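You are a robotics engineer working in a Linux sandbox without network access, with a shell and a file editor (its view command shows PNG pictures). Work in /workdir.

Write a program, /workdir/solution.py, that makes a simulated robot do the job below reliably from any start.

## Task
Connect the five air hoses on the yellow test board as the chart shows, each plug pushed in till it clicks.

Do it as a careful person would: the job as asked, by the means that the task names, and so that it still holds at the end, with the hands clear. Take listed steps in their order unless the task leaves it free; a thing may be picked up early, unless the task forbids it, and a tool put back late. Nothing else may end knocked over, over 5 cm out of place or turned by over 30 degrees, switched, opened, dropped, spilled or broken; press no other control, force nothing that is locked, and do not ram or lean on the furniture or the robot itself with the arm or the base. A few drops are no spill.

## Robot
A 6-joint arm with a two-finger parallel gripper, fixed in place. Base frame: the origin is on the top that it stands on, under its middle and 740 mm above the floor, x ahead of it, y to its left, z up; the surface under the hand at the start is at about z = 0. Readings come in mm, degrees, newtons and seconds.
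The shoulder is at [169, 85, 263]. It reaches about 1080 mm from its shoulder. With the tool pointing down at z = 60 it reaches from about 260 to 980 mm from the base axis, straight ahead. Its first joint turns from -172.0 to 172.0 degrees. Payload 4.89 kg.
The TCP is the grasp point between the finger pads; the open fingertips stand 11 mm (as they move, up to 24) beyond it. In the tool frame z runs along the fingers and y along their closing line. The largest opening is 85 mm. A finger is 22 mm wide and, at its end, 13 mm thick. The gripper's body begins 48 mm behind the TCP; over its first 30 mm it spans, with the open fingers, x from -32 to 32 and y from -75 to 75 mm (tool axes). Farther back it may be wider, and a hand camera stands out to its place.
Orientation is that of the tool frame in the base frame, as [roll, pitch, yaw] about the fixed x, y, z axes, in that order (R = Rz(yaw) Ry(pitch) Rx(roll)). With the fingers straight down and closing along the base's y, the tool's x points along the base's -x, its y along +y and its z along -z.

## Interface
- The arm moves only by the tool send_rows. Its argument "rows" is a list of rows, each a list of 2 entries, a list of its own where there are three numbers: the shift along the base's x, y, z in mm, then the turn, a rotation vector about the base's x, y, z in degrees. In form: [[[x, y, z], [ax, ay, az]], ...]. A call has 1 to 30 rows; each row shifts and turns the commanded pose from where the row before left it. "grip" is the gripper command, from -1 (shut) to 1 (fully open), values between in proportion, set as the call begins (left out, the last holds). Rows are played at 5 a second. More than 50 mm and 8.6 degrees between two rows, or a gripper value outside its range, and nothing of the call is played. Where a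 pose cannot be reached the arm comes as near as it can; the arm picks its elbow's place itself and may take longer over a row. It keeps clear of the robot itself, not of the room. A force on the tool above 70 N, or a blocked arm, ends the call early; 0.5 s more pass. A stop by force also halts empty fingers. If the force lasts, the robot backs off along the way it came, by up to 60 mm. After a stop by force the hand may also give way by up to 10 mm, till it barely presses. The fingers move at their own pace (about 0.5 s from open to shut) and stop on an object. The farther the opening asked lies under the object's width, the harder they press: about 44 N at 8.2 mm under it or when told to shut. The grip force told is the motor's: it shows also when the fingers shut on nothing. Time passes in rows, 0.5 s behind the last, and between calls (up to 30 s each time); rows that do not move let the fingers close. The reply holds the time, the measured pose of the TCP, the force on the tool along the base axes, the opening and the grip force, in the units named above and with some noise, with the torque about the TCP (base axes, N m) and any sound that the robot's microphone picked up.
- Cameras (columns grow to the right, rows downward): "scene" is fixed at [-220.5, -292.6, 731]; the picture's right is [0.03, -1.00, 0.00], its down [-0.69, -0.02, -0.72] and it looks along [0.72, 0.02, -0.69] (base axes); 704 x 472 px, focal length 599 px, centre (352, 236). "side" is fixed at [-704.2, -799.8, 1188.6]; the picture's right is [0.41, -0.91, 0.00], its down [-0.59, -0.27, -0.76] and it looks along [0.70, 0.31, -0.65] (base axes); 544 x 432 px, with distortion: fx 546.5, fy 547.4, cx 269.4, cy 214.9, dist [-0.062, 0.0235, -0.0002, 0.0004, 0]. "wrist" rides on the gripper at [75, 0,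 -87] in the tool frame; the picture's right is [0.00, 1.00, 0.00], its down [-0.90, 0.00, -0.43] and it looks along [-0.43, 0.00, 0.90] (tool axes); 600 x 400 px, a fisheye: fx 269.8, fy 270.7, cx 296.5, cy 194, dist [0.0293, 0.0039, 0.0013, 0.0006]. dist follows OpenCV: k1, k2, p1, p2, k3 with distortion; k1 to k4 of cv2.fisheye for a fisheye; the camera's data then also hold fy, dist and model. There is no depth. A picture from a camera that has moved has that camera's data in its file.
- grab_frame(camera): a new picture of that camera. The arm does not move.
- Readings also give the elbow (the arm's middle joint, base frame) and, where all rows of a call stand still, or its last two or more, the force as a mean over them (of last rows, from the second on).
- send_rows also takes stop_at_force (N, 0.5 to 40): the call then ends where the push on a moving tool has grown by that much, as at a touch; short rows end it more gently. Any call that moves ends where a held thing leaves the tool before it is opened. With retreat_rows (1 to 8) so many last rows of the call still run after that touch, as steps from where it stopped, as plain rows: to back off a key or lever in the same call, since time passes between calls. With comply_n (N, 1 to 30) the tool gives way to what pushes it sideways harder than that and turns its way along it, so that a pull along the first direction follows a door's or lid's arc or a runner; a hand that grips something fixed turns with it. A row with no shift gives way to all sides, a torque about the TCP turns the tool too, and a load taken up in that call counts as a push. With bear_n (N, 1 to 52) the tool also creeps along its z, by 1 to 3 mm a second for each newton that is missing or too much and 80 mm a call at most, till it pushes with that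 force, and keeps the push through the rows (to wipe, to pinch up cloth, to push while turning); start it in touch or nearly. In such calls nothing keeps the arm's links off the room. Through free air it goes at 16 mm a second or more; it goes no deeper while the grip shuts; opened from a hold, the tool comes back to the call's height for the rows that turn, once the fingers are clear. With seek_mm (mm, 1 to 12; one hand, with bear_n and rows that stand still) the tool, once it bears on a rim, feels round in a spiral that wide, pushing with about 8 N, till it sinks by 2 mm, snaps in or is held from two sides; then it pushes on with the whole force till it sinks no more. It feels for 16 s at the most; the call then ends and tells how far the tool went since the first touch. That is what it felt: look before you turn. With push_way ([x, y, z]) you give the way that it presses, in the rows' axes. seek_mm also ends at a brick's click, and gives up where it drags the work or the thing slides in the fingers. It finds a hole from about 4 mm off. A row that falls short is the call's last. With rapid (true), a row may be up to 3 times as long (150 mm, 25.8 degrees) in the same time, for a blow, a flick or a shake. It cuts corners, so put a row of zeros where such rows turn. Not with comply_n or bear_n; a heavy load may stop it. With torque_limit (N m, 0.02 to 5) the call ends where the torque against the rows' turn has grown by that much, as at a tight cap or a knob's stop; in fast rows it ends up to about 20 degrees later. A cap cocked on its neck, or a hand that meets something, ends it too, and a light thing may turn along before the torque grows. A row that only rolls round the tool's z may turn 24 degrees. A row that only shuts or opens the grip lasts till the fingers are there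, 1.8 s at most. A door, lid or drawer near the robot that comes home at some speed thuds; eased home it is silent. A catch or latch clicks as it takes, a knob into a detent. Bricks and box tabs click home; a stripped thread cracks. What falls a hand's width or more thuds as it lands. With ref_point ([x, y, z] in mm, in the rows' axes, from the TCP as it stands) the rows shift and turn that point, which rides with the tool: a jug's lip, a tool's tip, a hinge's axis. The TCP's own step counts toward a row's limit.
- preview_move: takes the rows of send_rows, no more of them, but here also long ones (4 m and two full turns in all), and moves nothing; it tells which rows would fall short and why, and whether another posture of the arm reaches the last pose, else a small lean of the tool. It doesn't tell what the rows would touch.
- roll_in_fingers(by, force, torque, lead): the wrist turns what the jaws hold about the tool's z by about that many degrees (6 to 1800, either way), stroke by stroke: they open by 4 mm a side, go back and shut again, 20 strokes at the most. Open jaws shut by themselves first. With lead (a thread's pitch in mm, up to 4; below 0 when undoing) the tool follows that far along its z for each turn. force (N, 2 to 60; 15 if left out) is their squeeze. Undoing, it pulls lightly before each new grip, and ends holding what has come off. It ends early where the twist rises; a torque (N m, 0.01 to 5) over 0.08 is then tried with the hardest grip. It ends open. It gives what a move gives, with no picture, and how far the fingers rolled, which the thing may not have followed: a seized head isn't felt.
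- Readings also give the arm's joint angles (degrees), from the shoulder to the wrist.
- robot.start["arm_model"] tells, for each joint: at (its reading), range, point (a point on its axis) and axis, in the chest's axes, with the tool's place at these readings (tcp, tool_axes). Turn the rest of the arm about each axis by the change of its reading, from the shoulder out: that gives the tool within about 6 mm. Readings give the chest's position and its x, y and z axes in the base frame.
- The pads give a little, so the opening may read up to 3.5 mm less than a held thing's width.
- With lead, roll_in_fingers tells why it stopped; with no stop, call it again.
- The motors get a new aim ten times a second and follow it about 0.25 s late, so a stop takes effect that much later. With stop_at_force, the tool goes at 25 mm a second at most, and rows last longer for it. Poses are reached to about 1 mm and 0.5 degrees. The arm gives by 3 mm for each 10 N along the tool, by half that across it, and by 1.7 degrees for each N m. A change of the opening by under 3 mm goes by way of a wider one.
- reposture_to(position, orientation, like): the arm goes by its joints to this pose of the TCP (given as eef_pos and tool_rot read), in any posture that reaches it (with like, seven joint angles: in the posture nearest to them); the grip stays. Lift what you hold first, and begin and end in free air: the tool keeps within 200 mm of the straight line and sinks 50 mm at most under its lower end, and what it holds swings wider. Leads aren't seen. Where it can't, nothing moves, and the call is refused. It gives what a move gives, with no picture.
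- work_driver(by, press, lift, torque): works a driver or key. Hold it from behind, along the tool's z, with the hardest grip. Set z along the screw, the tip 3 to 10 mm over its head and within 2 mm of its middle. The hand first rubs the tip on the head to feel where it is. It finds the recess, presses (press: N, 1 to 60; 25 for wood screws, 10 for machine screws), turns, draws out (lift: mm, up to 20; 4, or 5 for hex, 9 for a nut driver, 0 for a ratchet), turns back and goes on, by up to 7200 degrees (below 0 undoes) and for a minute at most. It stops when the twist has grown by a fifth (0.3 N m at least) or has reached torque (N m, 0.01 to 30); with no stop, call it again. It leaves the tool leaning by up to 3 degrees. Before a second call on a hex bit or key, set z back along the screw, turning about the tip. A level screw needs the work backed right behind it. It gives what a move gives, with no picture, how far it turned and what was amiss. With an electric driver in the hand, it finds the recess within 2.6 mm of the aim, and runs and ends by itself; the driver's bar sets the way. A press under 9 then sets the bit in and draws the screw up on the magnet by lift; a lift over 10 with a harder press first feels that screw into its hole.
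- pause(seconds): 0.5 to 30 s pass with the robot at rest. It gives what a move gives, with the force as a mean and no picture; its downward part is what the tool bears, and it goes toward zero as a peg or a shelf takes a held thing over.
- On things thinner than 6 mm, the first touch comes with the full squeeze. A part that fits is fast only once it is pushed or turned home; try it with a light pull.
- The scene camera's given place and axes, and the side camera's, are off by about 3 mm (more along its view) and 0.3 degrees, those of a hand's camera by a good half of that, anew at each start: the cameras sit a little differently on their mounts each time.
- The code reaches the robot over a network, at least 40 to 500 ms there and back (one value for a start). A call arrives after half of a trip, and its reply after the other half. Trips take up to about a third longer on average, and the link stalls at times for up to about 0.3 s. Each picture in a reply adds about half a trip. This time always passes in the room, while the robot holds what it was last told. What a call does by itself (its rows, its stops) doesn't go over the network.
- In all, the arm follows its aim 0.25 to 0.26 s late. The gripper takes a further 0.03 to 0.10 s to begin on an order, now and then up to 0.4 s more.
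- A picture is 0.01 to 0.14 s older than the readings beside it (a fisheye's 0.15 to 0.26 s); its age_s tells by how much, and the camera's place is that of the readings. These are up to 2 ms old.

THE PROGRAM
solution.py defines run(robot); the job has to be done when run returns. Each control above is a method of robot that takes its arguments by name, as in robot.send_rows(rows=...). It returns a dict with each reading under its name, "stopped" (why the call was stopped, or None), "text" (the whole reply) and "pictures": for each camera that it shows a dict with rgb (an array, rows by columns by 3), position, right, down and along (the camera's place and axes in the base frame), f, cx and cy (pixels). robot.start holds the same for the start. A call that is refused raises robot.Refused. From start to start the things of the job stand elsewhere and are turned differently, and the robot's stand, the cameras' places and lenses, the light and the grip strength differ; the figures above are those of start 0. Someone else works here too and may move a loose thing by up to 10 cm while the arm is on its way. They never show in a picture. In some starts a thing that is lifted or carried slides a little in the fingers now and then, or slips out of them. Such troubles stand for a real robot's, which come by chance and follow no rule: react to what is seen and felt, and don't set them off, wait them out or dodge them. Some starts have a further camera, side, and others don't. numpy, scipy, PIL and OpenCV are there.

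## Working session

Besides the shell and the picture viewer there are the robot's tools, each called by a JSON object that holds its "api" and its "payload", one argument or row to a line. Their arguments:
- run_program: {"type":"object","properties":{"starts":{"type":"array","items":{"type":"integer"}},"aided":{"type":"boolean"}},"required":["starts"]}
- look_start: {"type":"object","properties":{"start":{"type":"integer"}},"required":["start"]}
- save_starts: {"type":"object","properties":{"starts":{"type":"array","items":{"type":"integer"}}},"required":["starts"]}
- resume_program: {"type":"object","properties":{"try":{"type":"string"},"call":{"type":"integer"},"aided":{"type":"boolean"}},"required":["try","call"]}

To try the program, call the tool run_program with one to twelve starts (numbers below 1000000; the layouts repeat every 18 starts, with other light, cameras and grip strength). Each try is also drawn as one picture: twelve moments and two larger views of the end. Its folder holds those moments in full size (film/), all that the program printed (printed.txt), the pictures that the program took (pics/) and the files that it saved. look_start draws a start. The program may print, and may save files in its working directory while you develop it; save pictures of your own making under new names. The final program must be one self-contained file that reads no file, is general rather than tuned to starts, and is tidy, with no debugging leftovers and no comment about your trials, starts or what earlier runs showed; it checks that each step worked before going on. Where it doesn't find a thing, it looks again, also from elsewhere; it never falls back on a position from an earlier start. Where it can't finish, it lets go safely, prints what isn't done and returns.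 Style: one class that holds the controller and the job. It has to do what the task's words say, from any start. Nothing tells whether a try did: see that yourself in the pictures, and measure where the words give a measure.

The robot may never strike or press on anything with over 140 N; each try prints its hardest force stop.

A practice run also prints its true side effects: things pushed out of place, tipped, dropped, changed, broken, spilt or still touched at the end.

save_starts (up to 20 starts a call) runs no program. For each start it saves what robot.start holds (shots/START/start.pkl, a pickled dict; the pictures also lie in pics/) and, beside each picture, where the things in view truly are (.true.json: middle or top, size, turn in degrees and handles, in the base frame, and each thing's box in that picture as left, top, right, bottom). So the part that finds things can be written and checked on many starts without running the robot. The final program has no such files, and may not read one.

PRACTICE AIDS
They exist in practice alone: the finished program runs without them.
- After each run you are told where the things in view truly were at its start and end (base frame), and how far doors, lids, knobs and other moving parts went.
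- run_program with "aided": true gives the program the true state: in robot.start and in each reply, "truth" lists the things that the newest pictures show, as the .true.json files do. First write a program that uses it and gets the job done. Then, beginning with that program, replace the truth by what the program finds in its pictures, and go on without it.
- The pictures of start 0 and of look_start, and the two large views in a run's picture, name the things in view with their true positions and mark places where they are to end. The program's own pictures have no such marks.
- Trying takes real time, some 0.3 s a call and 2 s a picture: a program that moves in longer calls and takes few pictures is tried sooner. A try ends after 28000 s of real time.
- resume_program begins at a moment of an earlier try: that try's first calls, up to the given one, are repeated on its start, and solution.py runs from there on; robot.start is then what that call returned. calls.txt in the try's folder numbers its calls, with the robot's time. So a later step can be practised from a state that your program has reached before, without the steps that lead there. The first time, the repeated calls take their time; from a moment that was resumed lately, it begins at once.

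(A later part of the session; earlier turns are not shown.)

```bash
cd /workdir/dev; sed -n 1,380p p4_job.py
```

```text
    def survey(self):
        """Three views of the table in front of the board, and one of the board."""
        stations = [((-140, -110, 0), -70), ((10, -110, 0), 30), ((0, 10, 30), -70), ((150, -110, 0), -70)]
        sides = np.roll((0, -60, 60), self.setbacks)
        views = []
        for target, back in stations[::1 if self.pose[0][0] < 0 else -1]:
            self.look_at(target, [(side, back, height) for height in (340, 385) for side in sides], (270, 250, 290))
            views.append(self.look())
        if self.table_edge is None:
            self.table_edge = find_table_edge(views)
        self.keep("survey", views=views)
        return views

    def close_views(self, place, azimuth):
        """Two views of a plug from close by, if possible from either side of the azimuth in which it points."""
        heights, alongs, sides = spread((175, 230, 290), (50, 0, -60, 110), (90, -90, 45, -45, 0, 150, -150))
        offsets = np.outer(sides, heading(azimuth + 90)) + np.outer(alongs, heading(azimuth)) + np.outer(heights, UP)
        costs = (heights - 175) / 8 + np.abs(alongs - 40) / 25 + np.abs(np.abs(sides) - 90) / 30
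        views = []
        for _ in range(2):
            self.look_at(place, offsets, azimuth + np.array([0, 20, -20, 45, -45, 90, -90]), costs)
            views.append(self.look())
            apart = np.degrees(np.arccos(np.clip(-unit(offsets) @ sight_line(views[0], place), -1, 1)))
            costs = costs + np.maximum(50 - apart, 0) ** 2 / 40
        return views

    # Taking a plug

    def grasp_choices(self, centre, azimuth, dip, sequel):
        """Ways to take a plug by its body, the fingers slanting along it from behind, and what they cost.

        The sequel gives, for each slant, the stances from which the plug could then be pushed in.
        """
        slants, lifts, skews = spread(SLANTS, (-2, 0, 1, 1.5, 2, 3, 4.5, 6), (0, 8, -8, 16, -16, 24, -24))
        axes = heading(azimuth + skews, dip)
        rotations = tool_axes(azimuth + skews, 90 - slants - dip)
        ends = centre + 5 * axes + lifts[:, None] * heading(azimuth + skews, dip - 90)
        positions = ends - FINGER_REACH * rotations[:, :, 2]
        costs, joints = self.pose_costs(positions, rotations, tips=0.2, body=6.0)
        costs += self.pose_costs(positions - BACK_OFF * rotations[:, :, 2], rotations)[0] / 2
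        costs += ((slants - SLANTS[0]) / 6) ** 2 + (lifts + 2) ** 2 / 6 + 3 * np.maximum(lifts - 3, 0) ** 2
        costs += (skews / 6) ** 2
        for slant, stances in sequel.items():
            winding = np.maximum(np.abs(stances.rolls - joints[slants == slant, 5:]) - stances.free_roll, 0)
            costs[slants == slant] += (stances.costs + winding).min(1)
        return costs, positions, rotations, axes

    def plan_grasp(self, plug, views, sequel, like=False):
        """The best way to take a plug that keeps the fingers off the other hoses."""
        azimuth, dip = plug.angles[:2]
        centre = plug.centre
        if centre[2] < 11.5 and abs(dip) < 9:
            centre, dip = np.r_[centre[:2], BODY_HALF[2]], 0.0
        costs, positions, rotations, axes = self.grasp_choices(centre, azimuth, dip, sequel)
        costs += 25 * sum(np.linalg.norm(centre - place) < 12 for place in self.refused)
        if like:
            costs[np.abs(self.posture(positions, rotations)[0][:, 5] - self.reading["joint angles"][-1]) > 40] = np.inf
        fingers = positions[:, None] + finger_points(PICK_OPENING, 3.0) @ rotations.transpose(0, 2, 1)
        touches = {other: touched_volume(views, other, centre, fingers) for other in PLAN if other != plug.colour}
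        total = costs + 3 * np.sqrt(sum(touches.values()))
        without = {other: (costs + 3 * np.sqrt(sum(touches.values()) - count)).min() for other, count in touches.items()}
        best = int(np.argmin(total))
        return SimpleNamespace(plug=plug, centre=centre, axis=axes[best], pose=(positions[best], rotations[best]),
                               cost=total[best], without=without, touches={other: int(n[best]) for other, n in touches.items() if n[best]})

    def take(self, colour, place, azimuth, sequel, limit=np.inf):
        """Look at the plug near this place from close by, once more on the way in, and grasp it if that is handy."""
        for _ in range(3):
            views = self.close_views(place, azimuth)
            plugs = [plug for plug in find_plugs(views, colour) if np.linalg.norm(plug.centre - place) < 110]
            if not plugs:
                self.keep("lost", views=views, colour=colour, place=place)
                self.note("MISHAP0", "not seen", colour)
                azimuth += 30
                continue
            plug = min(plugs, key=lambda plug: np.linalg.norm(plug.centre - place))
            place, azimuth = plug.centre, plug.angles[0]
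            with self.ignoring(colour):
                grasp = self.plan_grasp(plug, views, sequel)
            if not grasp.cost < limit:
                self.keep("dear", views=views, colour=colour, place=place)
                self.tell(plug)
                self.note("dear", grasp.cost, limit, grasp.touches)
                return False
            position, rotation = grasp.pose
            self.travel([(position - BACK_OFF * rotation[:, 2], rotation)])
            views.append(self.look())
            plug = fit_plug(views, colour, plug.centre, plug.angles)
            self.tell(plug)
            self.keep("take", plug=plug, views=views)
            if plug and plug.sound and np.linalg.norm(plug.centre - place) < 4:
                with self.ignoring(colour):
                    grasp = self.plan_grasp(plug, views, sequel, like=True)
                self.note("grasp", grasp.cost, grasp.touches)
                if grasp.cost < np.inf:
                    self.close_on(colour, grasp.centre, grasp.axis, grasp.pose)
                    self.bows.pop(colour, None)
                    return True
        return False

    def close_on(self, colour, centre, axis, pose):
        """Slide the open fingers over a plug's body, feeling for things in the way, and shut them."""
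        position, rotation = pose
        self.move([(position - 20 * rotation[:, 2], rotation)], 15.0, settle=2)
        if self.follow([pose], 3.0, stop_at_force=5.0):
            self.note("touch", (self.pose[0] - position) @ rotation)
            self.move([(self.pose[0] - 1.0 * rotation[:, 2], rotation)])
        if (position - self.pose[0]) @ rotation[:, 2] < 5:
            self.rest(4, grip=-1.0)
        if not 11 < self.reading["opening"] < (17 if centre[2] < 9 else 20.5):
            self.note("closed", self.reading["opening"], (self.pose[0] - position) @ rotation)
            self.refused.append(centre)
            raise RuntimeError(f"the fingers did not get the {colour} plug")
        position, rotation = self.pose
        self.opening = self.reading["opening"]
        self.hold = SimpleNamespace(colour=colour, place=(centre - position) @ rotation * (1, 0, 1), far_end=None,
                                    slant=np.degrees(np.arctan2(axis @ rotation[:, 0], axis @ rotation[:, 2])))
        self.note("hold", self.reading["opening"], self.reading["grasp_force"], self.hold.place, self.hold.slant)

    def grip_seated(self, socket, rise=0.0):
        """Grasp the plug that stands in a socket, so far above its seat."""
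        colour = self.seated[socket]
        trailing = azimuth_of(self.bows[colour][10] - SOCKETS[socket])
        with self.ignoring(colour, socket):
            choices = [(cost + abs(slant - SLANTS[0]) / 3, slant, azimuth) for slant in SLANTS
                       for stances in [self.stances(usual_hold(slant), socket, trailing)]
                       for cost, azimuth in zip(stances.costs, stances.azimuths)]
        cost, slant, azimuth = min(choices)
        self.note("grip seated", socket, rise, cost, slant, azimuth)
        if cost == np.inf:
            raise RuntimeError(f"the plug in {socket} can't be reached")
        position, rotation = socket_pose(usual_hold(slant), socket, azimuth, TIP - SEATED - rise - 2)
        with self.ignoring(None, socket):
            self.travel([(position - BACK_OFF * rotation[:, 2], rotation)])
        try:
            self.close_on(colour, SOCKETS[socket] + (SEATED + rise) * UP, -UP, (position, rotation))
        finally:
            if self.reading["opening"] < 5:
                del self.seated[socket]
                self.pressed = [other for other in self.pressed if other != socket]

    def held_plug(self):
        """The middle and the axis of the held plug."""
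        position, rotation = self.pose
        slant = np.radians(self.hold.slant)
        return position + rotation @ self.hold.place, rotation @ (np.sin(slant), 0, np.cos(slant))

    def check_hold(self):
        """See whether the plug still sits in the fingers, and how far it has slid."""
        view = self.look()
        centre, axis = self.held_plug()
        shift, score = body_shift(view, self.hold.colour, centre, axis)
        self.keep("hold", views=[view], pose=self.pose, hold=self.hold)
        self.tell(SimpleNamespace(colour=self.hold.colour, centre=centre, axis=axis, angles=np.array([azimuth_of(self.pose[1][:, 0]), 90, 0]), errors=[self.reading["opening"]], grow=shift, stub=score))
        if self.reading["opening"] < 9 or score > 0.45 and abs(shift) > 9:
            raise RuntimeError(f"the {self.hold.colour} plug sits badly in the fingers")
        if score > 0.45:
            self.hold.place = self.hold.place + (shift + 0.5) * axis @ self.pose[1]

    def release(self):
        """Open the fingers and draw them back."""
        self.hold = None
        self.set_opening(PICK_OPENING)
        position, rotation = self.pose
        self.move([(position - BACK_OFF * rotation[:, 2], rotation)], 12.0)

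    # Carrying

    def steer(self, stages):
        """The cheapest smooth way for the held plug through one choice of each stage, or None.

        A stage gives for each choice the plug's middle, the hand's azimuth, the plug's dip and a cost.
        """
        usual_step = np.array([10.0, 10.0, 12.0, 20.0, 20.0, 28.0])
        position, rotation = self.pose
        lifted = (position + 35 * UP, rotation)
        total, before, trail = np.zeros(1), self.posture(lifted[0][None], rotation[None])[0], []
        for centres, azimuths, dips, costs in stages:
            positions, rotations = held_pose(self.hold, centres, azimuths, dips)
            more, joints = self.pose_costs(positions, rotations, tips=2.0, opening=self.opening)
            effort = cdist(joints / usual_step, before / usual_step, "sqeuclidean")
            ways = np.where(effort < 9, total + effort, np.inf)
            trail.append((positions, rotations, ways.argmin(1)))
            total, before = ways.min(1) + costs + more, joints
            if total.min() == np.inf:
                self.note("steer fails at", len(trail), len(stages))
                return None
        way, choice = [], total.argmin()
        for positions, rotations, earlier in trail[::-1]:
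            way.insert(0, (positions[choice], rotations[choice]))
            choice = earlier[choice]
        self.note("steer", total.min(), [round(azimuth_of(r[:, 0]) % 360) for _, r in way], self.path_cost([lifted] + way, 5.0))
        return [lifted] + way if self.path_cost([lifted] + way, 5.0) < np.inf else None

    def carry(self, way):
        self.move(way[:1], 10.0, settle=0)
        self.move(way[1:], 18.0, 6.0, settle=2)

    def edge_risk(self, places):
        return np.maximum(self.table_edge + 100 - places[..., 1], 0) / 20

    def hanging_stages(self, spot, facing, heights_down):
        """Peel the held hose up from over its far end, carry it hanging, and lower that end toward a spot."""
        centre, axis = self.held_plug()
        first_dip = dip_of(axis)
        far_end = np.clip(self.hold.far_end, (-260, self.table_edge + 80, 0), (330, 40, 0))
        azimuths, heights, nods, dx, dy = spread(range(0, 360, 15), (345, 310), (0, -15, 15), (0, -70, 70), (0, 50, -40))
        strays = (345 - heights) / 35 + np.abs(nods) / 15 + np.hypot(dx, dy) / 50
        stages = []
        for rise, along in zip((0.25, 0.45, 0.65, 0.85) + (1.0,) * 8, (0.0,) * 4 + tuple(np.linspace(0, 1, 8))):
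            under = far_end + along * (spot - far_end) + np.stack([dx, dy, 0 * dx], 1)
            centres = centre + rise * (hanging_place(under, azimuths, heights) - centre)
            askew = (1 - rise) * (wrap(azimuths - azimuth_of(centre - far_end)) / 30) ** 2
            stages.append((centres, azimuths, first_dip + rise * (HANG_DIP + nods - first_dip),
                           strays + askew + self.edge_risk(centres) + self.edge_risk(under)))
        swings, nods = spread(range(-30, 31, 15), (0, -15, 15))
        for height in heights_down:
            stages.append((hanging_place(spot, facing + swings, height), facing + swings, HANG_DIP + nods,
                           (swings / 15) ** 2 + np.abs(nods) / 8))
        return stages

    def landing_stages(self, plan):
        """With the free end of the held hose on the table: stand the plug up, turn, and come over a socket."""
        start = hanging_place(landing_spot(plan.socket, plan.bearing), plan.facing, 245.0)
        goal = SOCKETS[plan.socket] + 70 * UP
        swings, nods, sides, rises = spread(range(-165, 166, 15), (0, -15, -30), (0, 50, -50, 100, -100), (0, -25, 35))
        azimuths = plan.bearing + 180 + swings
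        stages = []
        for t in (0.2, 0.4, 0.6, 0.8, 1.0):
            strays = (1 - t) * np.outer(sides, heading(plan.facing + 90)) + np.outer(rises, UP) * (t < 1)
            costs = ((1 - t) * (azimuths - plan.facing) / 25) ** 2 + crowding(azimuths, plan.bearing)
            costs += np.abs(nods) / 15 + np.linalg.norm(strays, axis=1) / 30
            dips = np.interp(t, (0, 0.4), (HANG_DIP, 90)) + nods
            stages.append((start + t * (goal - start) + strays, azimuths, dips, costs))
        stances = self.stances(self.hold, plan.socket, plan.bearing)
        stances.costs += ((stances.azimuths - plan.azimuth) / 15) ** 2
        return stages + [self.socket_stage(plan.socket, stances)]

    @staticmethod
    def socket_stage(socket, stances):
        return SOCKETS[socket] + (TIP + 18) * UP, stances.azimuths, 90.0, stances.costs

    def round_stages(self, anchor, goal, last_dip):
        """Swing the held plug round the front of its hose's seated end, to over a place."""
        centre, axis = self.held_plug()
        bearings = [wrap(azimuth_of(place - anchor) + 90) - 90 for place in (centre, goal)]
        radii = [np.linalg.norm((place - anchor)[:2]) for place in (centre, goal)]
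        dips = dip_of(axis), last_dip
        swings, nods, bulges, heights = spread(range(-60, 171, 10), (0, -15, -30), (0, -40, 30), (0, 45, -20))
        swings *= np.sign(anchor[0] - max(centre, goal, key=lambda place: place[1])[0]) or 1
        stages = []
        for t in np.linspace(0, 1, 10)[1:-1]:
            bearing = np.interp(t, (0, 1), bearings)
            radius = np.minimum(np.interp(t, (0, 1), radii) + bulges * np.sin(np.pi * t), 265)
            centres = anchor * (1, 1, 0) + np.outer(radius, heading(bearing)) + np.outer(125 + heights, UP)
            costs = (swings / 90) ** 2 + np.abs(nods) / 15 + np.abs(bulges) / 40 + np.abs(heights) / 30
            stages.append((centres, bearing + swings, np.interp(t, (0, 0.8), dips) + nods,
                           costs + crowding(bearing + swings, bearing + 180)))
        return stages

    def hangs_over_edge(self, colour):
        """Whether the scene camera shows a hose of this colour across the table's front edge."""
        picture = self.robot.grab_frame(camera="scene")["pictures"]["scene"]
        view = placed_view(make_view(picture), self.origin, self.axes, np.zeros(6))
        strip = level_grid((-450, 450), (self.table_edge + 12, self.table_edge + 25), HOSE_RADIUS, 2.0)
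        return bool((sample(view, hue_map(view, HUES[colour]), strip).max(1) > 0.6).all())

    def lay_down(self, views, others):
        """Lay the held hose along the board where it is least in the way of the other hoses and their plugs."""
        lanes = []
        for x, y, facing in product(range(-140, 161, 50), np.arange(-95.0, self.table_edge + 115, -12.0), (180, 170, 190, 20)):
            line = np.array([x, y, 4.0]) + np.linspace(-185, 185, 75)[:, None] * heading(facing)
            spot = line[0] - TRAIL * heading(facing)
            if min(spot[1] - 60, line[-1, 1]) < self.table_edge + 60 or max(spot[1], line[-1, 1]) > -80:
                continue
            ends = held_pose(self.hold, np.array([hanging_place(spot, facing, 300.0), line[-1] + 16 * UP]), facing,
                             np.array([HANG_DIP, 0.0]))
            cost = self.pose_costs(*ends, tips=2.0)[0].sum() + self.edge_risk(line[-1]) - spot[1] / 40
            if cost < np.inf:
                strip = line[:, None] + np.linspace(-24, 24, 13)[:, None] * heading(facing + 90)
                cover = sum(presence(views, other, strip) for other in PLAN if other != self.hold.colour)
                cost += 40 * np.mean(cover) + 30 * np.mean(cover[-8:])
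                cost += sum(np.maximum(45 - np.linalg.norm(line - place, axis=1).min(), 0) / 5 for place in others)
                lanes.append((cost, spot, facing))
        laid, least_y = 0, self.table_edge
        for cost, spot, facing in sorted(lanes, key=lambda lane: lane[0])[:60:3]:
            if spot[1] < least_y:
                continue
            self.note("lane", cost, spot, facing)
            swings = np.array([0.0, 10, -10, 20, -20])
            way = self.steer(self.hanging_stages(spot, facing, (305.0,)) + [
                (spot + reach * heading(facing) + height * UP, facing + swings, dip, np.abs(swings) / 10)
                for reach, height, dip in TRAILING_PATH])
            if way:
                self.hold.far_end = spot
                self.carry(way)
                laid += 1
                if laid == 3 or not self.hangs_over_edge(self.hold.colour):
                    break
                self.note("MISHAP0", "over the edge")
                least_y = min(spot[1] + 50, -110)
        if not laid:
            raise RuntimeError("no room to lay the hose down")
        self.release()

    # Plugging in

    def stances(self, hold, socket, trailing=None):
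        """The sides from which the hand may push a plug into a socket, with their costs and wrist rolls."""
        azimuths = np.arange(130.0, 411.0, 5.0)
        positions, rotations = socket_pose(hold, socket, azimuths, TIP - SEATED)
        costs, joints = self.pose_costs(positions, rotations, tips=-5.0, body=4.0, opening=2 * BODY_HALF[1])
        costs += self.pose_costs(positions + 40 * UP, rotations, tips=3.0)[0] / 2
        costs += self.pose_costs(positions - BACK_OFF * rotations[:, :, 2], rotations, tips=3.0)[0] / 2
        costs += np.abs(azimuths - 270) / 40 + (0 if trailing is None else crowding(azimuths, trailing))
        return SimpleNamespace(azimuths=azimuths, costs=costs, rolls=joints[:, 5], free_roll=120.0)

    def first_sequel(self, colour):
        """For each slant, the handiest stance at either socket of a loose hose, which may turn freely on the way."""
        return {slant: SimpleNamespace(rolls=0.0, free_roll=360.0, costs=min(
            self.stances(usual_hold(slant), socket).costs.min() for socket in PLAN[colour])) for slant in SLANTS}

    def second_sequel(self, first, second):
        trailing = azimuth_of(SOCKETS[first] - SOCKETS[second])
        return {slant: self.stances(usual_hold(slant), second, trailing) for slant in SLANTS}

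    def waiting_costs(self, first, second):
        """For bearings round a hose's first socket: the cost of taking its other plug from there to the second."""
        sequel = self.second_sequel(first, second)
        costs = [self.grasp_choices(landing_spot(first, bearing) + 18 * UP, bearing, 42.0, sequel)[0].min()
                 for bearing in BEARINGS]
        return np.minimum(costs, 120)

    def spot_cost(self, colour, spot, views):
        """How ill a free plug rests in a spot: among other hoses, near the table's edge or near the board."""
        around = level_grid((-36, 37), (-36, 37), 4, 3) + spot
        clutter = sum(presence(views, other, around).mean() for other in PLAN if other != colour)
        return 20 * clutter + self.edge_risk(spot) + max(spot[1] + 140, 0) / 6

    def resting_costs(self, colour, views):
        """For bearings round a hose's seated end: the cost of leaving its free plug there."""
        first, second = self.sockets_of(colour)
        with self.ignoring(colour):
            waiting = gaussian_filter1d(self.waiting_costs(first, second), 1.2)
        return waiting + [self.spot_cost(colour, spot, views) for spot in landing_spot(first, BEARINGS)]

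    def plan_landings(self, views):
        """Sockets for the held plug, with bearings on which the other plug can await its turn; the best first."""
        colour = self.hold.colour
        plans = []
        for first, second in (PLAN[colour], PLAN[colour][::-1]):
            waiting = self.waiting_costs(first, second)
            after_sweep = minimum_filter1d(gaussian_filter1d(waiting, 1.2), 11) + 35
            waiting = gaussian_filter1d(np.minimum(waiting, after_sweep), 1.8)
            for bearing in np.arange(195.0, 346.0, 10.0):
                spot = landing_spot(first, bearing)
                if not self.table_edge + 55 < spot[1] < -95:
                    continue
                stances = self.stances(self.hold, first, bearing)
                swings = np.arange(-60.0, 61.0, 15.0)
                facings = bearing + 180 + swings
                hanging = held_pose(self.hold, hanging_place(spot, facings, 280.0), facings, HANG_DIP)
                hangs, joints = self.pose_costs(*hanging)
                turns = wrap(stances.azimuths - bearing - 180)
                costs = (hangs + (swings / 15) ** 2)[:, None] + stances.costs + turning_cost(turns)
                costs += np.maximum(np.abs(stances.rolls - joints[:, 5:]) - stances.free_roll, 0)
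                costs += np.interp(bearing + DRIFT * turns, BEARINGS, waiting)
                swing, stance = np.unravel_index(costs.argmin(), costs.shape)
                rest = bearing + DRIFT * turns[stance]
                cost = costs.min() + self.edge_risk(spot) + self.spot_cost(colour, landing_spot(first, rest), views)
                cost += 40 * sum(socket == first and abs(old - bearing) < 25 for socket, old in self.botched)
                plans.append(SimpleNamespace(cost=cost, socket=first, bearing=bearing, facing=facings[swing], rest=rest,
                                             azimuth=stances.azimuths[stance]))
        return sorted(plans, key=lambda plan: plan.cost)

    def depth_in(self, socket):
        return SOCKETS[socket][2] + TIP - self.held_plug()[0][2]

    def feel_tip(self, socket, azimuth):
```

```bash
cd /workdir/dev; sed -n 380,730p p4_job.py; cat t_main.py build.sh sub.py
```

```text
    def feel_tip(self, socket, azimuth):
        """Touch the socket's outside with the plug's tip: how much farther toward the hand it is than thought."""
        position, rotation = socket_pose(self.hold, socket, azimuth, 4.0)
        for side in (1, -1):
            out = side * heading(azimuth)
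            start = position + 20 * out
            if self.pose_costs([start], [rotation], tips=1.0, body=4.0, opening=self.opening)[0][0] < np.inf:
                self.move([(start + 14 * UP, rotation), (start, rotation)], 5.0, settle=3)
                touched = self.follow([(position - 3 * out, rotation)], 0.6, stop_at_force=2.0)
                gap = (self.pose[0] - position) @ out
                self.move([(self.pose[0] + 2 * out + rise * UP, rotation) for rise in (0, 14)], 5.0, settle=0)
                self.note("feel", side, bool(touched), side * (TOUCH_GAP - gap))
                if touched and gap < 18:
                    return side * (TOUCH_GAP - gap)
        return 0.0

    def aim_tip(self, socket, azimuth, extra_lean):
        """Correct the hold by touch; most of the tip's offset comes from the plug's turning in the fingers."""
        offset = self.feel_tip(socket, azimuth)
        lean = 0.6 * np.degrees(offset / TIP_LEVER) + extra_lean
        for part in (1.0, 0.6, 0.3, 0.0):
            hold = corrected_hold(self.hold, offset, part * lean)
            position, rotation = socket_pose(hold, socket, azimuth, TIP - SEATED)
            if self.pose_costs([position], [rotation], tips=-6.0, body=3.0, opening=self.opening)[0][0] < np.inf:
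                break
        self.note("lean", lean, part, hold.slant)
        self.hold = hold

    def press_home(self, socket):
        """Push the held plug on down till the force rises."""
        position, rotation = self.pose
        stopped = self.follow([(position - (21 - self.depth_in(socket)) * UP, rotation)], 1.0, stop_at_force=15.0)
        self.note("press", bool(stopped), self.depth_in(socket), self.reading["force"], self.heard.split())

    def push_in(self, socket):
        """Push the held plug into the socket under it till it clicks, and let go of it."""
        azimuth = azimuth_of(self.pose[1][:, 0])
        for extra_lean in (0, -5, 10, -5):
            self.check_hold()
            self.aim_tip(socket, azimuth, extra_lean)
            self.move([socket_pose(self.hold, socket, azimuth, depth) for depth in (-10.0, -5.0)], 5.0, 3.0, settle=2)
            self.listen()
            stopped = self.follow([socket_pose(self.hold, socket, azimuth, 7.0)], 1.5, stop_at_force=4.0)
            self.note("push", bool(stopped), self.depth_in(socket), (self.held_plug()[0] - SOCKETS[socket])[:2], self.reading["force"], self.heard.split())
            if stopped and self.depth_in(socket) < 6.5:
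                self.rest(5, bear_n=16, seek_mm=3, push_way=[0, 0, -1])
                self.note("seek", self.reading["stopped"][17:50], self.depth_in(socket), (self.held_plug()[0] - SOCKETS[socket])[:2], self.heard.split())
            if self.depth_in(socket) > 3:
                self.press_home(socket)
            if "snap" in self.heard:
                self.seated[socket] = self.hold.colour
                return self.release()
            self.note("MISHAP0", "no click", socket)
            self.move([(self.pose[0] + 22 * UP, self.pose[1])], 5.0)
            self.move([socket_pose(self.hold, socket, azimuth, -18.0)], 5.0, settle=2)
        raise RuntimeError(f"the plug did not click into {socket}")

    def listen(self):
        """Begin to listen afresh; a plug that was heard to pop out calls for a check of all."""
        self.doubt |= "pop" in self.heard
        if set(self.heard.split()) - {"snap"}: self.note("MISHAP0", "heard", self.heard.split())
        self.heard = ""

    # The job

    def seated_ends(self, colour):
        return [socket for socket in PLAN[colour] if socket in self.seated]

    def sockets_of(self, colour):
        """The two sockets of a hose, one that has its plug coming first."""
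        return sorted(PLAN[colour], key=lambda socket: socket not in self.seated)

    def plug_first(self, views):
        """Carry the held hose to one of its sockets, set the free end down in front, and push the held plug in."""
        colour = self.hold.colour
        for plan in [plan for plan in self.plan_landings(views) if plan.cost < 220][:8]:
            spot = landing_spot(plan.socket, plan.bearing)
            self.note("landing", plan.cost, plan.socket, plan.bearing, plan.rest - plan.bearing)
            way = self.steer(self.hanging_stages(spot, plan.facing, (300.0, 245.0)) + self.landing_stages(plan))
            if way:
                self.hold.far_end = spot
                self.carry(way)
                self.film()
                self.expect_free_end(colour, plan.socket, plan.rest)
                self.planned[colour] = (plan.socket, plan.bearing)
                return self.push_in(plan.socket)
        self.note("MISHAP0", "regrasp", [round(p.cost) for p in self.plan_landings(views)[:3]])
        self.shifted.append(colour)
        self.lay_down(views, [])

    def expect_free_end(self, colour, socket, bearing):
        self.landings[colour] = bearing
        self.bows[colour] = hose_bow(socket, landing_spot(socket, bearing) + 18 * UP, heading(bearing, 42))[:-3]

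    def urgency(self, colour):
        """A hose that ends at the limit of the arm's reach should come early, while there is most room."""
        far_socket = self.origin + self.axes @ SOCKETS[PLAN[colour][1]]
        return max(np.linalg.norm((far_socket - self.arm.pivot)[:2]) - 770, 0) / 4

    def begin_hose(self):
        """Connect one end of the next hose, or first move a hose that is in the way of that."""
        views = self.survey()
        loose = [colour for colour in PLAN if not self.seated_ends(colour)]
        ready = [colour for colour in loose if not set(COMES_AFTER[colour]) & set(loose)]
        sequels = {colour: self.first_sequel(colour) if colour in ready else {} for colour in loose}
        plugs = [plug for colour in loose for plug in find_plugs(views, colour)]
        grasps = sorted((self.plan_grasp(plug, views, sequels[plug.colour]) for plug in plugs),
                        key=lambda grasp: grasp.cost - self.urgency(grasp.plug.colour))
        self.note("grasps", *[f"{g.plug.colour}{g.centre.round().astype(int).tolist()}={g.cost:.0f}{''.join(c[0] for c in g.touches)}" for g in grasps])
        grasps = [grasp for grasp in grasps if grasp.cost < np.inf]
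        across = [colour for colour in loose if colour != "yellow" and length_on_board(views, colour) > 55]
        movable = [grasp for grasp in grasps if self.shifted.count(grasp.plug.colour) < 2]
        wanted = [grasp for grasp in grasps if grasp.plug.colour in ready and set(across) <= {grasp.plug.colour}]
        if not wanted:
            aside = [grasp for grasp in movable if grasp.plug.colour in across] or movable
        else:
            aside = [grasp for grasp in movable if grasp.cost < wanted[0].cost - 12 and any(
                other.without.get(grasp.plug.colour, np.inf) < wanted[0].cost - 18 for other in wanted)]
        choices = aside or wanted or [grasp for grasp in grasps if grasp.plug.colour in ready]
        if not choices:
            raise RuntimeError("no plug can be taken")
        plug = choices[0].plug
        self.note("CHOSE", plug.colour, "aside" if aside else "", across)
        if not self.take(plug.colour, plug.centre, plug.angles[0], {} if aside else sequels[plug.colour]):
            self.refused.append(plug.centre)
            raise RuntimeError(f"the {plug.colour} plug could not be made out or reached")
        twins = [other.centre for other in plugs if other.colour == plug.colour and other is not plug]
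        self.hold.far_end = twins[0] if len(twins) == 1 else plug.centre - 360 * heading(plug.angles[0])
        if aside:
            self.shifted.append(plug.colour)
            self.lay_down(views, [other.centre for other in plugs if other.colour != plug.colour])
        else:
            self.plug_first(views)

    def find_free_end(self, colour, socket):
        """Where the free plug of a hose with one end in this socket rests, or None; and the views that were taken."""
        bearing = self.landings[colour]
        spot = landing_spot(socket, bearing)
        self.look_at(spot, [back * heading(bearing) + height * UP for height in (320, 370) for back in (0, -60, -120)],
                     bearing + np.array([0, 20, -20, 45, -45, 90, -90]))
        view = self.look()
        self.keep("landed", views=[view], colour=colour)
        places = [view.position + ray * (view.position[2] - 18) / -ray[2] for ray in body_rays(view, colour)]
        places = [place for place in places if 200 < np.linalg.norm((place - SOCKETS[socket])[:2]) < 330
                  and np.linalg.norm(place - spot) < 250 and self.table_edge - 20 < place[1] < 0]
        if len(places) == 1:
            self.note("landed", places[0] - spot, bearing_of(socket, places[0]), np.linalg.norm((places[0] - SOCKETS[socket])[:2]))
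            return places[0], [view]
        self.note("MISHAP0", "free end not at once", len(places))
        views = self.survey() + [view]
        places = [plug.centre for plug in find_plugs(views, colour)] + places
        return min(places, key=lambda place: np.linalg.norm(place - spot), default=None), views

    def sweep(self, colour, place, costs):
        """Push the bow of a hose round its seated end with shut fingers, till its free plug rests in a better spot."""
        socket = self.sockets_of(colour)[0]
        foot, start = SOCKETS[socket] * (1, 1, 0), bearing_of(socket, place)
        reach = np.linalg.norm((place - foot)[:2])
        insets, leads, azimuths, tilts = spread((50, 80, 110), (14, 9), range(0, 360, 20), (0, 20, -20))
        rotations = tool_axes(azimuths, tilts)
        for goal in BEARINGS[np.argsort(costs + np.abs(BEARINGS - start) / 5)[:10]]:
            side, track = np.sign(goal - start), foot + reach * heading(np.linspace(start, goal, 9))
            if abs(goal - start) < 12 or track[:, 1].min() < min(self.table_edge + 45, place[1] - 1):
                continue
            first, last = start - leads * side, goal + side * (4 * self.tries[colour] - 6)
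            arc = [first + part * (last - first) for part in (0, 0, 0.25, 0.5, 0.75, 1, 0.8, 0.8)]
            path = [foot + (reach - insets)[:, None] * heading(bearings) + np.outer(0.7 * insets - 7 + lift, UP)
                    - FINGER_REACH * rotations[:, :, 2] for bearings, lift in zip(arc, (90, 0, 0, 0, 0, 0, 0, 90))]
            with self.ignoring(colour):
                total, joints = zip(*[self.pose_costs(positions, rotations, tips=5.0) for positions in path])
            total = np.max(total, 0) + insets / 6 - leads + np.abs(tilts) / 10 + crowding(azimuths, start + 180)
            total[np.ptp(np.array(joints)[:, :, 5], axis=0) > 90] = np.inf
            total += self.pose_costs(path[0], rotations)[0] / 4
            best = total.argmin()
            if total[best] < 60:
                self.note("MISHAP0", "sweep", colour, start, goal, total[best], insets[best], leads[best], azimuths[best], tilts[best])
                way = [(positions[best], rotations[best]) for positions in path]
                self.travel([(way[0][0] + 10 * UP, way[0][1])])
                self.set_opening(2.0)
                self.move(way[1:], 10.0)
                self.set_opening(PICK_OPENING)
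                return self.expect_free_end(colour, socket, goal)
        self.tries[colour] += 2
        raise RuntimeError(f"the {colour} hose can't be swept to a better spot")

    def replug(self, colour):
        """Pull the one seated plug of a hose out again, and begin that hose anew."""
        socket = self.sockets_of(colour)[0]
        self.note("MISHAP0", "replug", colour)
        self.botched.append(self.planned[colour])
        self.tries[colour] = 0
        self.grip_seated(socket)
        self.hold.far_end = landing_spot(socket, self.landings[colour])
        del self.seated[socket], self.bows[colour]
        self.listen()
        self.move([(self.pose[0] + 25 * UP, self.pose[1])], 3.0)
        self.heard = ""
        self.plug_first([])

    def finish_hose(self, colour):
        """Connect the free end of a hose; if it can't be had where it rests, move it or begin the hose anew."""
        first, second = self.sockets_of(colour)
        self.expect_free_end(colour, first, self.landings[colour])
        self.tries[colour] += 1
        place, views = self.find_free_end(colour, first)
        if place is None or self.tries[colour] > 6:
            return self.replug(colour)
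        bearing = bearing_of(first, place)
        self.expect_free_end(colour, first, bearing)
        costs = self.resting_costs(colour, views)
        with self.ignoring(colour):
            sequel = self.second_sequel(first, second)
        if not self.take(colour, place, bearing, sequel, costs.min() + 15 + 12 * self.tries[colour]):
            return self.sweep(colour, place, costs)
        stances = self.stances(self.hold, second, azimuth_of(SOCKETS[first] - SOCKETS[second]))
        way = self.steer(self.round_stages(SOCKETS[first], SOCKETS[second], 90.0) + [self.socket_stage(second, stances)])
        if not way:
            raise RuntimeError(f"no clear way to {second}")
        self.carry(way)
        self.push_in(second)
        self.bows[colour] = hose_bow(first, SOCKETS[second] + SEATED * UP, -UP)
        self.film()

    def inspect(self):
        """Look at the seated plugs; press again on those that stand high or don't show. Tells whether all were home."""
        slopes, distances, azimuths = spread((13, 21, 30), (195, 235), (270, 250, 290, 232, 308))
        views = []
        for target in ((-260, 59, 85), (-125, 35, 80), (-20, 0, 80), (60, 0, 80), (222, 59, 85)):
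            self.look_at(target, heading(azimuths, -slopes) * distances[:, None], (270, 250, 290, 232, 308),
                         slopes + distances / 10 + np.abs(azimuths - 270) / 10)
            views.append(self.look())
        self.keep("inspect", views=views)
        suspects = {}
        for socket, colour in self.seated.items():
            collar = SOCKETS[socket] + COLLAR * UP
            sights = [collar_rise(view, colour, SOCKETS[socket]) for view in views
                      if sample(view, view.free, collar) > 0.9 and np.linalg.norm(view.position - collar) < 290]
            rises = [rise for rise, score in sights if score > 0.5]
            self.note("inspect", socket, np.round(sights, 1))
            if not rises and self.pressed.count(socket) < 1 + self.doubt:
                suspects[socket] = 0.0
            elif rises and np.median(rises) > 0.9 + self.pressed.count(socket):
                suspects[socket] = np.median(rises)
        for socket, rise in suspects.items():
            self.note("MISHAP0", "press again", socket, rise)
            self.pressed.append(socket)
            self.grip_seated(socket, rise)
            self.press_home(socket)
            self.release()
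        self.doubt = False
        return not suspects

    def put_down(self):
        """Put the held plug back on the table."""
        colour = self.hold.colour
        if not self.seated_ends(colour):
            return self.lay_down([], [])
        socket = self.sockets_of(colour)[0]
        costs = self.resting_costs(colour, []) + np.abs(BEARINGS - self.landings[colour]) / 10
        swings = np.arange(-60.0, 61.0, 10.0)
        for bearing in BEARINGS[np.argsort(costs)[:12:2]]:
            spot = landing_spot(socket, bearing)
            way = self.steer(self.round_stages(SOCKETS[socket], spot, 42.0) + [
                (spot + height * UP, bearing + swings, 42.0, np.abs(swings) / 10) for height in (90, 55, 24)])
            if way:
                self.note("put down", bearing)
                self.carry(way)
                return self.expect_free_end(colour, socket, bearing)
        raise RuntimeError("no clear way back to the table")

    def recover(self):
        """After a setback: put down what is still held, open the fingers and draw back."""
        self.setbacks += 1
        self.bows = {colour: bow for colour, bow in self.bows.items() if self.seated_ends(colour)}
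        self.rest(2)
        try:
            if self.hold and self.reading["opening"] > 9:
                centre = self.held_plug()[0]
                if centre[2] > 30 and all(np.linalg.norm(centre - SOCKETS[socket]) > 22 for socket in self.seated):
                    self.put_down()
        except RuntimeError as trouble:
            print(f"A hose could not be put down as planned: {trouble}")
        self.hold = None
        self.set_opening(PICK_OPENING)
        position, rotation = self.pose
        if position[2] < 100:
            self.follow([(position - BACK_OFF * rotation[:, 2], rotation)], 12.0)

    def step(self):
        """Do the next piece of the job; tells whether all is done."""
        ends = {colour: len(self.seated_ends(colour)) for colour in PLAN}
        self.listen()
        if self.doubt or len(self.seated) == len(SOCKETS):
            return self.inspect() and len(self.seated) == len(SOCKETS)
        if 1 in ends.values():
            self.finish_hose(min(ends, key=lambda colour: ends[colour] != 1))
        else:
            self.begin_hose()
        return False

    def work(self):
        self.locate_board()
        done = False
        for _ in range(30):
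            try:
                done = self.step()
            except (RuntimeError, self.robot.Refused) as trouble:
                self.note("MISHAP", str(trouble)[:120])
                self.film()
                self.recover()
            if done or self.setbacks > 7:
                break
        self.look_at((0, -100, 0), [(x, -70, 385) for x in (0, 100, -100)], (270, 250, 290))
        self.note("SEATED", len(self.seated), done, "setbacks", self.setbacks)

    # DEV
    def film(self):
        self.robot.grab_frame(camera="scene")

    def keep(self, tag, **things):
        import pickle, gzip
        if "views" in things:
            things["views"] = [SimpleNamespace(**{**vars(v), "colours": {}, "rgb": np.round(v.rgb / self.balance * 255).astype(np.uint8), "free": v.free > 0.5}) for v in things["views"]]
        state = {k: v for k, v in vars(self).items() if k not in ("robot", "log")}
        state["reading"] = {k: v for k, v in self.reading.items() if k != "pictures"}
        pickle.dump((things, state), gzip.open(f"k{self.reading['time_s']:04.0f}_{tag}.pkl", "wb", 1))

    def tell(self, plug):
        if plug is None:
            return self.note("plug None")
        off = None
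        if self.truth:
            T = [(np.array(t["centre"]) - self.origin) @ self.axes for t in self.truth if t["name"] == plug.colour + " hose plug"]
            H = [(np.array(c) - self.origin) @ self.axes for t in self.truth if t["name"] == plug.colour + " air hose" for c in t["corners"]]
            if T:
                q = min(T, key=lambda q: np.linalg.norm(q - plug.centre))
                A = plug_axes(*plug.angles[:2], 0)
                off = (q - plug.centre) @ A - (2.5, 0, 0)
                if H:
                    d = unit(q - min(H, key=lambda h: np.linalg.norm(h - q))) @ A
                    off = np.r_[off, np.degrees(d[1:])]
        self.note(" plug", plug.centre.round(1), plug.angles.round(), np.array(plug.errors), plug.grow, plug.stub, "true off", None if off is None else off.round(1))

    def note(self, *things):
        line = f"[{self.reading['time_s']:.0f}] " + " ".join(str(np.round(np.asarray(t, float), 2).tolist() if isinstance(t, (np.ndarray, float, np.floating)) else t) for t in things)
        open("log.txt", "a").write(line + "\n")
        if things[0] in ("MISHAP", "MISHAP0", "SEATED"):
            print(line)


def run(robot):
    HoseJob(robot).work()
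cd /workdir/dev; cat p1_head.py p2_vision.py p3_ctrl.py p4_job.py ${1:-t_main.py} > ../solution.py; python3 -m pyflakes ../solution.py 2>/dev/null; python3 -c "import ast;ast.parse(open('../solution.py').read())"
def sub(f,*pairs):
    s=open(f).read()
    for a,b in pairs:
        assert s.count(a)==1,(f,a,s.count(a))
        s=s.replace(a,b)
    open(f,'w').write(s)
def between(f,a,b,new):
    s=open(f).read(); i=s.index(a); j=s.index(b,i+1); open(f,'w').write(s[:i]+new+s[j:])
```

```bash
cd /workdir/runs; ls; cut -c1-200 019_start9/log.txt | head -120
```

```text
002_start9
003_start1
004_start1
005_start1
006_start1
007_start1
008_start1
009_start0
009_start2
009_start4
010_start1
010_start10
010_start3
011_start1
011_start10
011_start3
012_start1
013_start3
014_start1
014_start10
014_start3
015_start1
016_start3
017_start0
017_start2
017_start4
018_start0
018_start4
019_start1
019_start11
019_start5
019_start6
019_start7
019_start9
[20] calibration 29 0.09 [479.11, -128.25, -0.06] -0.01 [1.75, -0.77, 0.66, 0.04, 0.0, -0.0]
[34] grasps orange[-283, -177, 7]=2 yellow[-240, -243, 7]=8b red[153, -109, 10]=9 green[-195, -34, 17]=13b orange[88, -248, 7]=15rb yellow[128, -160, 7]=28r green[170, -130, 8]=43r blue[-275, -60, 7]=
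[34] CHOSE yellow  []
[48]  plug [-239.2, -243.3, 7.6] [200.0, -1.0, 6.0] [0.12, 0.12, 0.09] 0.4 1.0 true off [-1.2, 1.1, -0.6, 1.7, -1.0]
[48] grasp 2.04 {}
[54] hold 13.9 28.2 [-3.43, -0.0, 22.42] 42.0
[54] landing 4.34 valve 3 225.0 -11.7
[54] steer 31.39 [195, 180, 180, 165, 150, 120, 105, 90, 75, 60, 45, 30, 30, 30, 30, 30, 30, 30, 15, 360] 18.0
[78]  plug [-1.4, 2.1, 92.3] [0.0, 90.0, 0.0] [13.9] -2.55 0.79 true off [-1.3, 0.2, 0.3, 0.0, -0.0]
[87] feel 1 True -0.64
[87] lean -1.04 1.0 40.96
[89] MISHAP0 heard ['thud,', 'thud']
[91] push True 2.3 [0.12, -0.83] [-0.6, -0.5, -1.2] []
[95] seek  it sank and bears again, or is h 10.99 [0.93, -0.79] ['snap']
[97] press True 11.03 [0.0, 0.0, 1.4] ['snap']
[109] landed [-4.72, -3.36, 18.0] 213.35 270.79
[119]  plug [-224.7, -146.9, 17.9] [230.0, 44.0, -8.0] [0.13, 0.14, 0.11] 0.39 1.0 true off [-0.5, 1.7, -0.6, 3.0, -1.8]
[119] grasp 16.0 {'orange': 15}
[125] hold 14.5 28.1 [-1.43, 0.0, 17.82] 34.9
[125] steer 16.41 [237, 240, 244, 248, 251, 255, 248, 252, 255] 6.6
[132]  plug [-151.8, 69.7, 89.7] [-105.0, 90.0, 0.0] [14.5] -1.36 0.78 true off [-0.8, -0.5, -0.5, -0.8, -2.9]
[141] feel 1 True -0.99
[141] lean -1.62 1.0 33.28
[145] push True -0.12 [1.29, -0.36] [0.9, 0.4, -0.3] []
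[150] seek  it sank and bears again, or is h 10.84 [1.14, -0.58] ['snap']
[152] press True 10.84 [-0.8, 0.1, 1.0] ['snap']
[165] grasps orange[129, -184, 7]=2 orange[-249, -164, 7]=2 green[170, -133, 7]=6 green[-195, -34, 18]=14b blue[-275, -60, 7]=47 blue[104, -66, 7]=inf
[165] CHOSE green  []
[184]  plug [169.7, -133.2, 7.8] [349.0, -1.0, -3.0] [0.12, 0.1, 0.08] 0.05 0.99 true off [0.7, 0.1, -0.8, 1.7, -0.9]
[184] grasp 5.72 {}
[191] hold 14.1 27.7 [-5.13, 0.0, 22.51] 49.0
[191] landing 37.22 valve 1 305.0 24.7
[191] steer 43.87 [0, 0, 0, 0, 15, 30, 45, 60, 75, 90, 105, 120, 140, 140, 155, 170, 200, 215, 215, 220] 26.99
[215]  plug [-79.0, -1.3, 93.6] [-140.0, 90.0, 0.0] [14.1] 1.37 0.9 true off [1.0, 0.2, 0.4, 2.0, -2.4]
[224] feel 1 True 1.0
[224] lean 1.64 1.0 50.64
[228] push True 3.12 [0.54, -1.2] [0.9, -0.8, 0.5] []
[233] seek  it sank and bears again, or is h 11.3 [-0.05, -1.9] ['snap']
[234] press True 11.36 [0.5, 0.3, 1.4] ['snap']
[243] landed [-29.84, -51.96, 18.0] 316.98 272.13
[258]  plug [117.4, -184.7, 14.4] [296.0, 41.0, -16.0] [0.19, 0.18] -0.31 1.0 true off [-1.7, 0.9, 1.6, 2.1, 4.2]
[258] dear 231.69 56.96 {'orange': 10}
[258] MISHAP0 sweep green 316.98 333.0 -5.67 50.0 14.0 0.0 0.0
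[275] landed [49.33, 60.27, 18.0] 348.12 291.7
[286]  plug [205.1, -57.8, 13.6] [341.0, 37.0, 17.0] [0.13, 0.15, 0.1] -0.52 1.0 true off [-0.1, 1.1, 1.1, 4.4, 5.3]
[286] grasp 32.64 {'yellow': 1}
[292] hold 19.6 27.7 [-2.98, 0.0, 20.53] 42.18
[292] steer 49.0 [348, 338, 327, 317, 316, 305, 305, 304, 320] 14.4
[306]  plug [-286.1, 57.8, 98.6] [-40.0, 90.0, 0.0] [19.6] -1.44 0.9 true off [-0.9, 0.2, 1.1, -2.8, 6.5]
[316] feel 1 True 1.04
[316] lean 1.7 1.0 43.88
[320] push True 2.88 [0.3, 0.15] [0.4, 0.4, -1.7] []
[329] seek  it sank and bears again, or is h 10.77 [0.51, -0.87] ['snap']
[331] press True 10.77 [-0.8, 0.5, 0.0] ['snap']
[352] grasps blue[-274, -79, 7]=5 orange[131, -144, 7]=7 orange[-244, -166, 7]=7 blue[104, -66, 7]=inf
[352] CHOSE orange  []
[371]  plug [131.2, -144.6, 7.9] [13.0, -1.0, -5.0] [0.12, 0.11, 0.11] 0.51 1.0 true off [0.1, -0.7, -0.9, -0.3, -1.0]
[371] grasp 6.97 {}
[378] hold 14.1 27.6 [-4.14, -0.0, 21.86] 49.2
[378] landing 85.59 valve 2 305.0 33.8
[378] steer 57.31 [15, 15, 15, 15, 15, 30, 45, 60, 75, 90, 105, 135, 155, 155, 170, 200, 215, 230, 245, 255] 23.35
[404]  plug [-38.2, -1.9, 93.0] [-105.0, 90.0, 0.0] [14.1] -0.88 0.96 true off [0.4, -0.3, -5.2, -1.9, 16.3]
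[412] feel 1 True -1.3
[412] lean -2.14 1.0 47.06
[416] push True 0.23 [-0.27, -0.21] [1.2, -1.3, 0.6] []
[431] seek  it sank and bears again, or is h 6.25 [1.07, -2.94] []
[433] press True 7.75 [-0.5, -1.1, 0.2] []
[433] MISHAP0 no click valve 2
[437]  plug [-39.5, -0.0, 93.2] [-105.0, 90.0, 0.0] [14.1] -2.2 0.94 true off [-0.4, -0.0, -5.5, -0.6, 9.4]
[445] feel 1 True -1.86
[445] lean -8.04 0.6 42.24
[449] push True -0.11 [0.35, 0.23] [0.5, -0.5, -0.7] []
[460] seek  it sank and bears again, or is h 7.12 [0.82, -4.16] []
[462] press True 7.65 [-0.7, 0.6, 0.2] []
[462] MISHAP0 no click valve 2
[466]  plug [-40.3, -0.6, 93.3] [-105.0, 90.0, 0.0] [14.1] 1.53 0.84 true off [3.8, 0.1, -4.0, 1.1, 15.6]
[474] feel 1 True 0.68
[474] lean 11.12 1.0 53.36
[478] push True -1.33 [-0.23, 0.32] [1.4, -0.1, 1.5] []
[483] seek  it sank and bears again, or is h 9.98 [0.7, -1.8] ['snap']
[485] press True 10.06 [0.6, 0.4, 0.0] ['snap']
[492] landed [16.35, 39.14, 18.0] 347.85 269.44
[508] MISHAP0 not seen orange
[524]  plug [220.6, -55.3, 15.4] [341.0, 46.0, -7.0] [0.25, 0.23, 0.2] 0.48 1.0 true off [-1.4, 0.3, 2.1, 2.5, 6.3]
[524] grasp 40.9 {}
[530] hold 14.4 27.3 [-3.97, 0.0, 19.91] 49.09
[530] steer 54.27 [298, 287, 276, 266, 255, 245, 244, 244, 255] 28.4
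[544]  plug [-235.6, 60.9, 98.6] [-105.0, 90.0, 0.0] [13.9] -1.51 0.83 true off [-0.9, 0.2, 2.7, -2.9, 0.8]
[544] lean 0.0 1.0 49.09
[548] push True -0.47 [-0.67, -0.71] [-0.3, -1.0, 1.1] []
[553] seek  it sank and bears again, or is h 9.91 [1.65, 1.25] ['snap']
[555] press True 9.85 [0.4, 0.4, 1.3] ['snap']
[568] grasps blue[-273, -79, 7]=5 blue[104, -67, 7]=inf
[568] CHOSE blue aside []
[579]  plug [-273.3, -79.0, 7.3] [185.0, 1.0, -5.0] [0.1, 0.11, 0.11] 0.24 0.97 true off [-1.6, 0.8, -0.2, 0.8, 0.9]
[579] grasp 4.68 {}
[585] hold 14.2 28.0 [-4.3, 0.0, 21.57] 49.3
[585] lane 2.21 [151.28, -88.46, 4.0] 190
[585] steer 14.68 [180, 180, 195, 195, 195, 195, 195, 195, 195, 195, 195, 195, 190, 190, 190, 190, 190, 190] 16.33
[602] MISHAP0 over the edge
[602] lane 2.21 [301.28, -88.46, 4.0] 190
[602] steer 11.33 [195, 195, 195, 195, 195, 195, 195, 195, 195, 195, 195, 195, 190, 190, 190, 190, 190, 190] 18.9
[620] MISHAP0 over the edge
[620] lane 2.38 [155.0, -95.0, 4.0] 180
[620] steer 11.65 [180, 180, 180, 180, 180, 180, 180, 180, 180, 180, 180, 180, 180, 180, 180, 180, 180, 180] 18.9
[653] grasps blue[-278, -95, 7]=2 blue[101, -106, 7]=22
[653] CHOSE blue aside []
[664]  plug [-277.2, -94.8, 8.2] [178.0, 4.0, -1.0] [0.11, 0.13, 0.1] 0.18 0.97 true off [-1.6, 1.0, -0.1, 2.5, 1.3]
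[664] grasp 2.04 {}
[669] touch [-0.96, -1.05, -0.31]
[672] hold 14.0 27.8 [-2.89, 0.0, 22.84] 42.1
[672] lane 2.21 [151.28, -88.46, 4.0] 190
[672] steer 13.45 [180, 180, 180, 180, 180, 180, 180, 180, 180, 180, 180, 180, 190, 190, 190, 190, 190, 190] 15.6
[689] MISHAP0 over the edge
[689] lane 2.21 [301.28, -88.46, 4.0] 190
[689] steer 11.37 [195, 195, 195, 195, 195, 195, 195, 195, 195, 195, 195, 195, 190, 190, 190, 190, 190, 190] 19.2
[708] MISHAP0 over the edge
[708] lane 2.38 [155.0, -95.0, 4.0] 180
[708] steer 11.35 [180, 180, 180, 180, 180, 180, 180, 180, 180, 180, 180, 180, 180, 180, 180, 180, 180, 180] 19.21
[740] grasps blue[-276, -97, 7]=2 blue[102, -89, 7]=33
```

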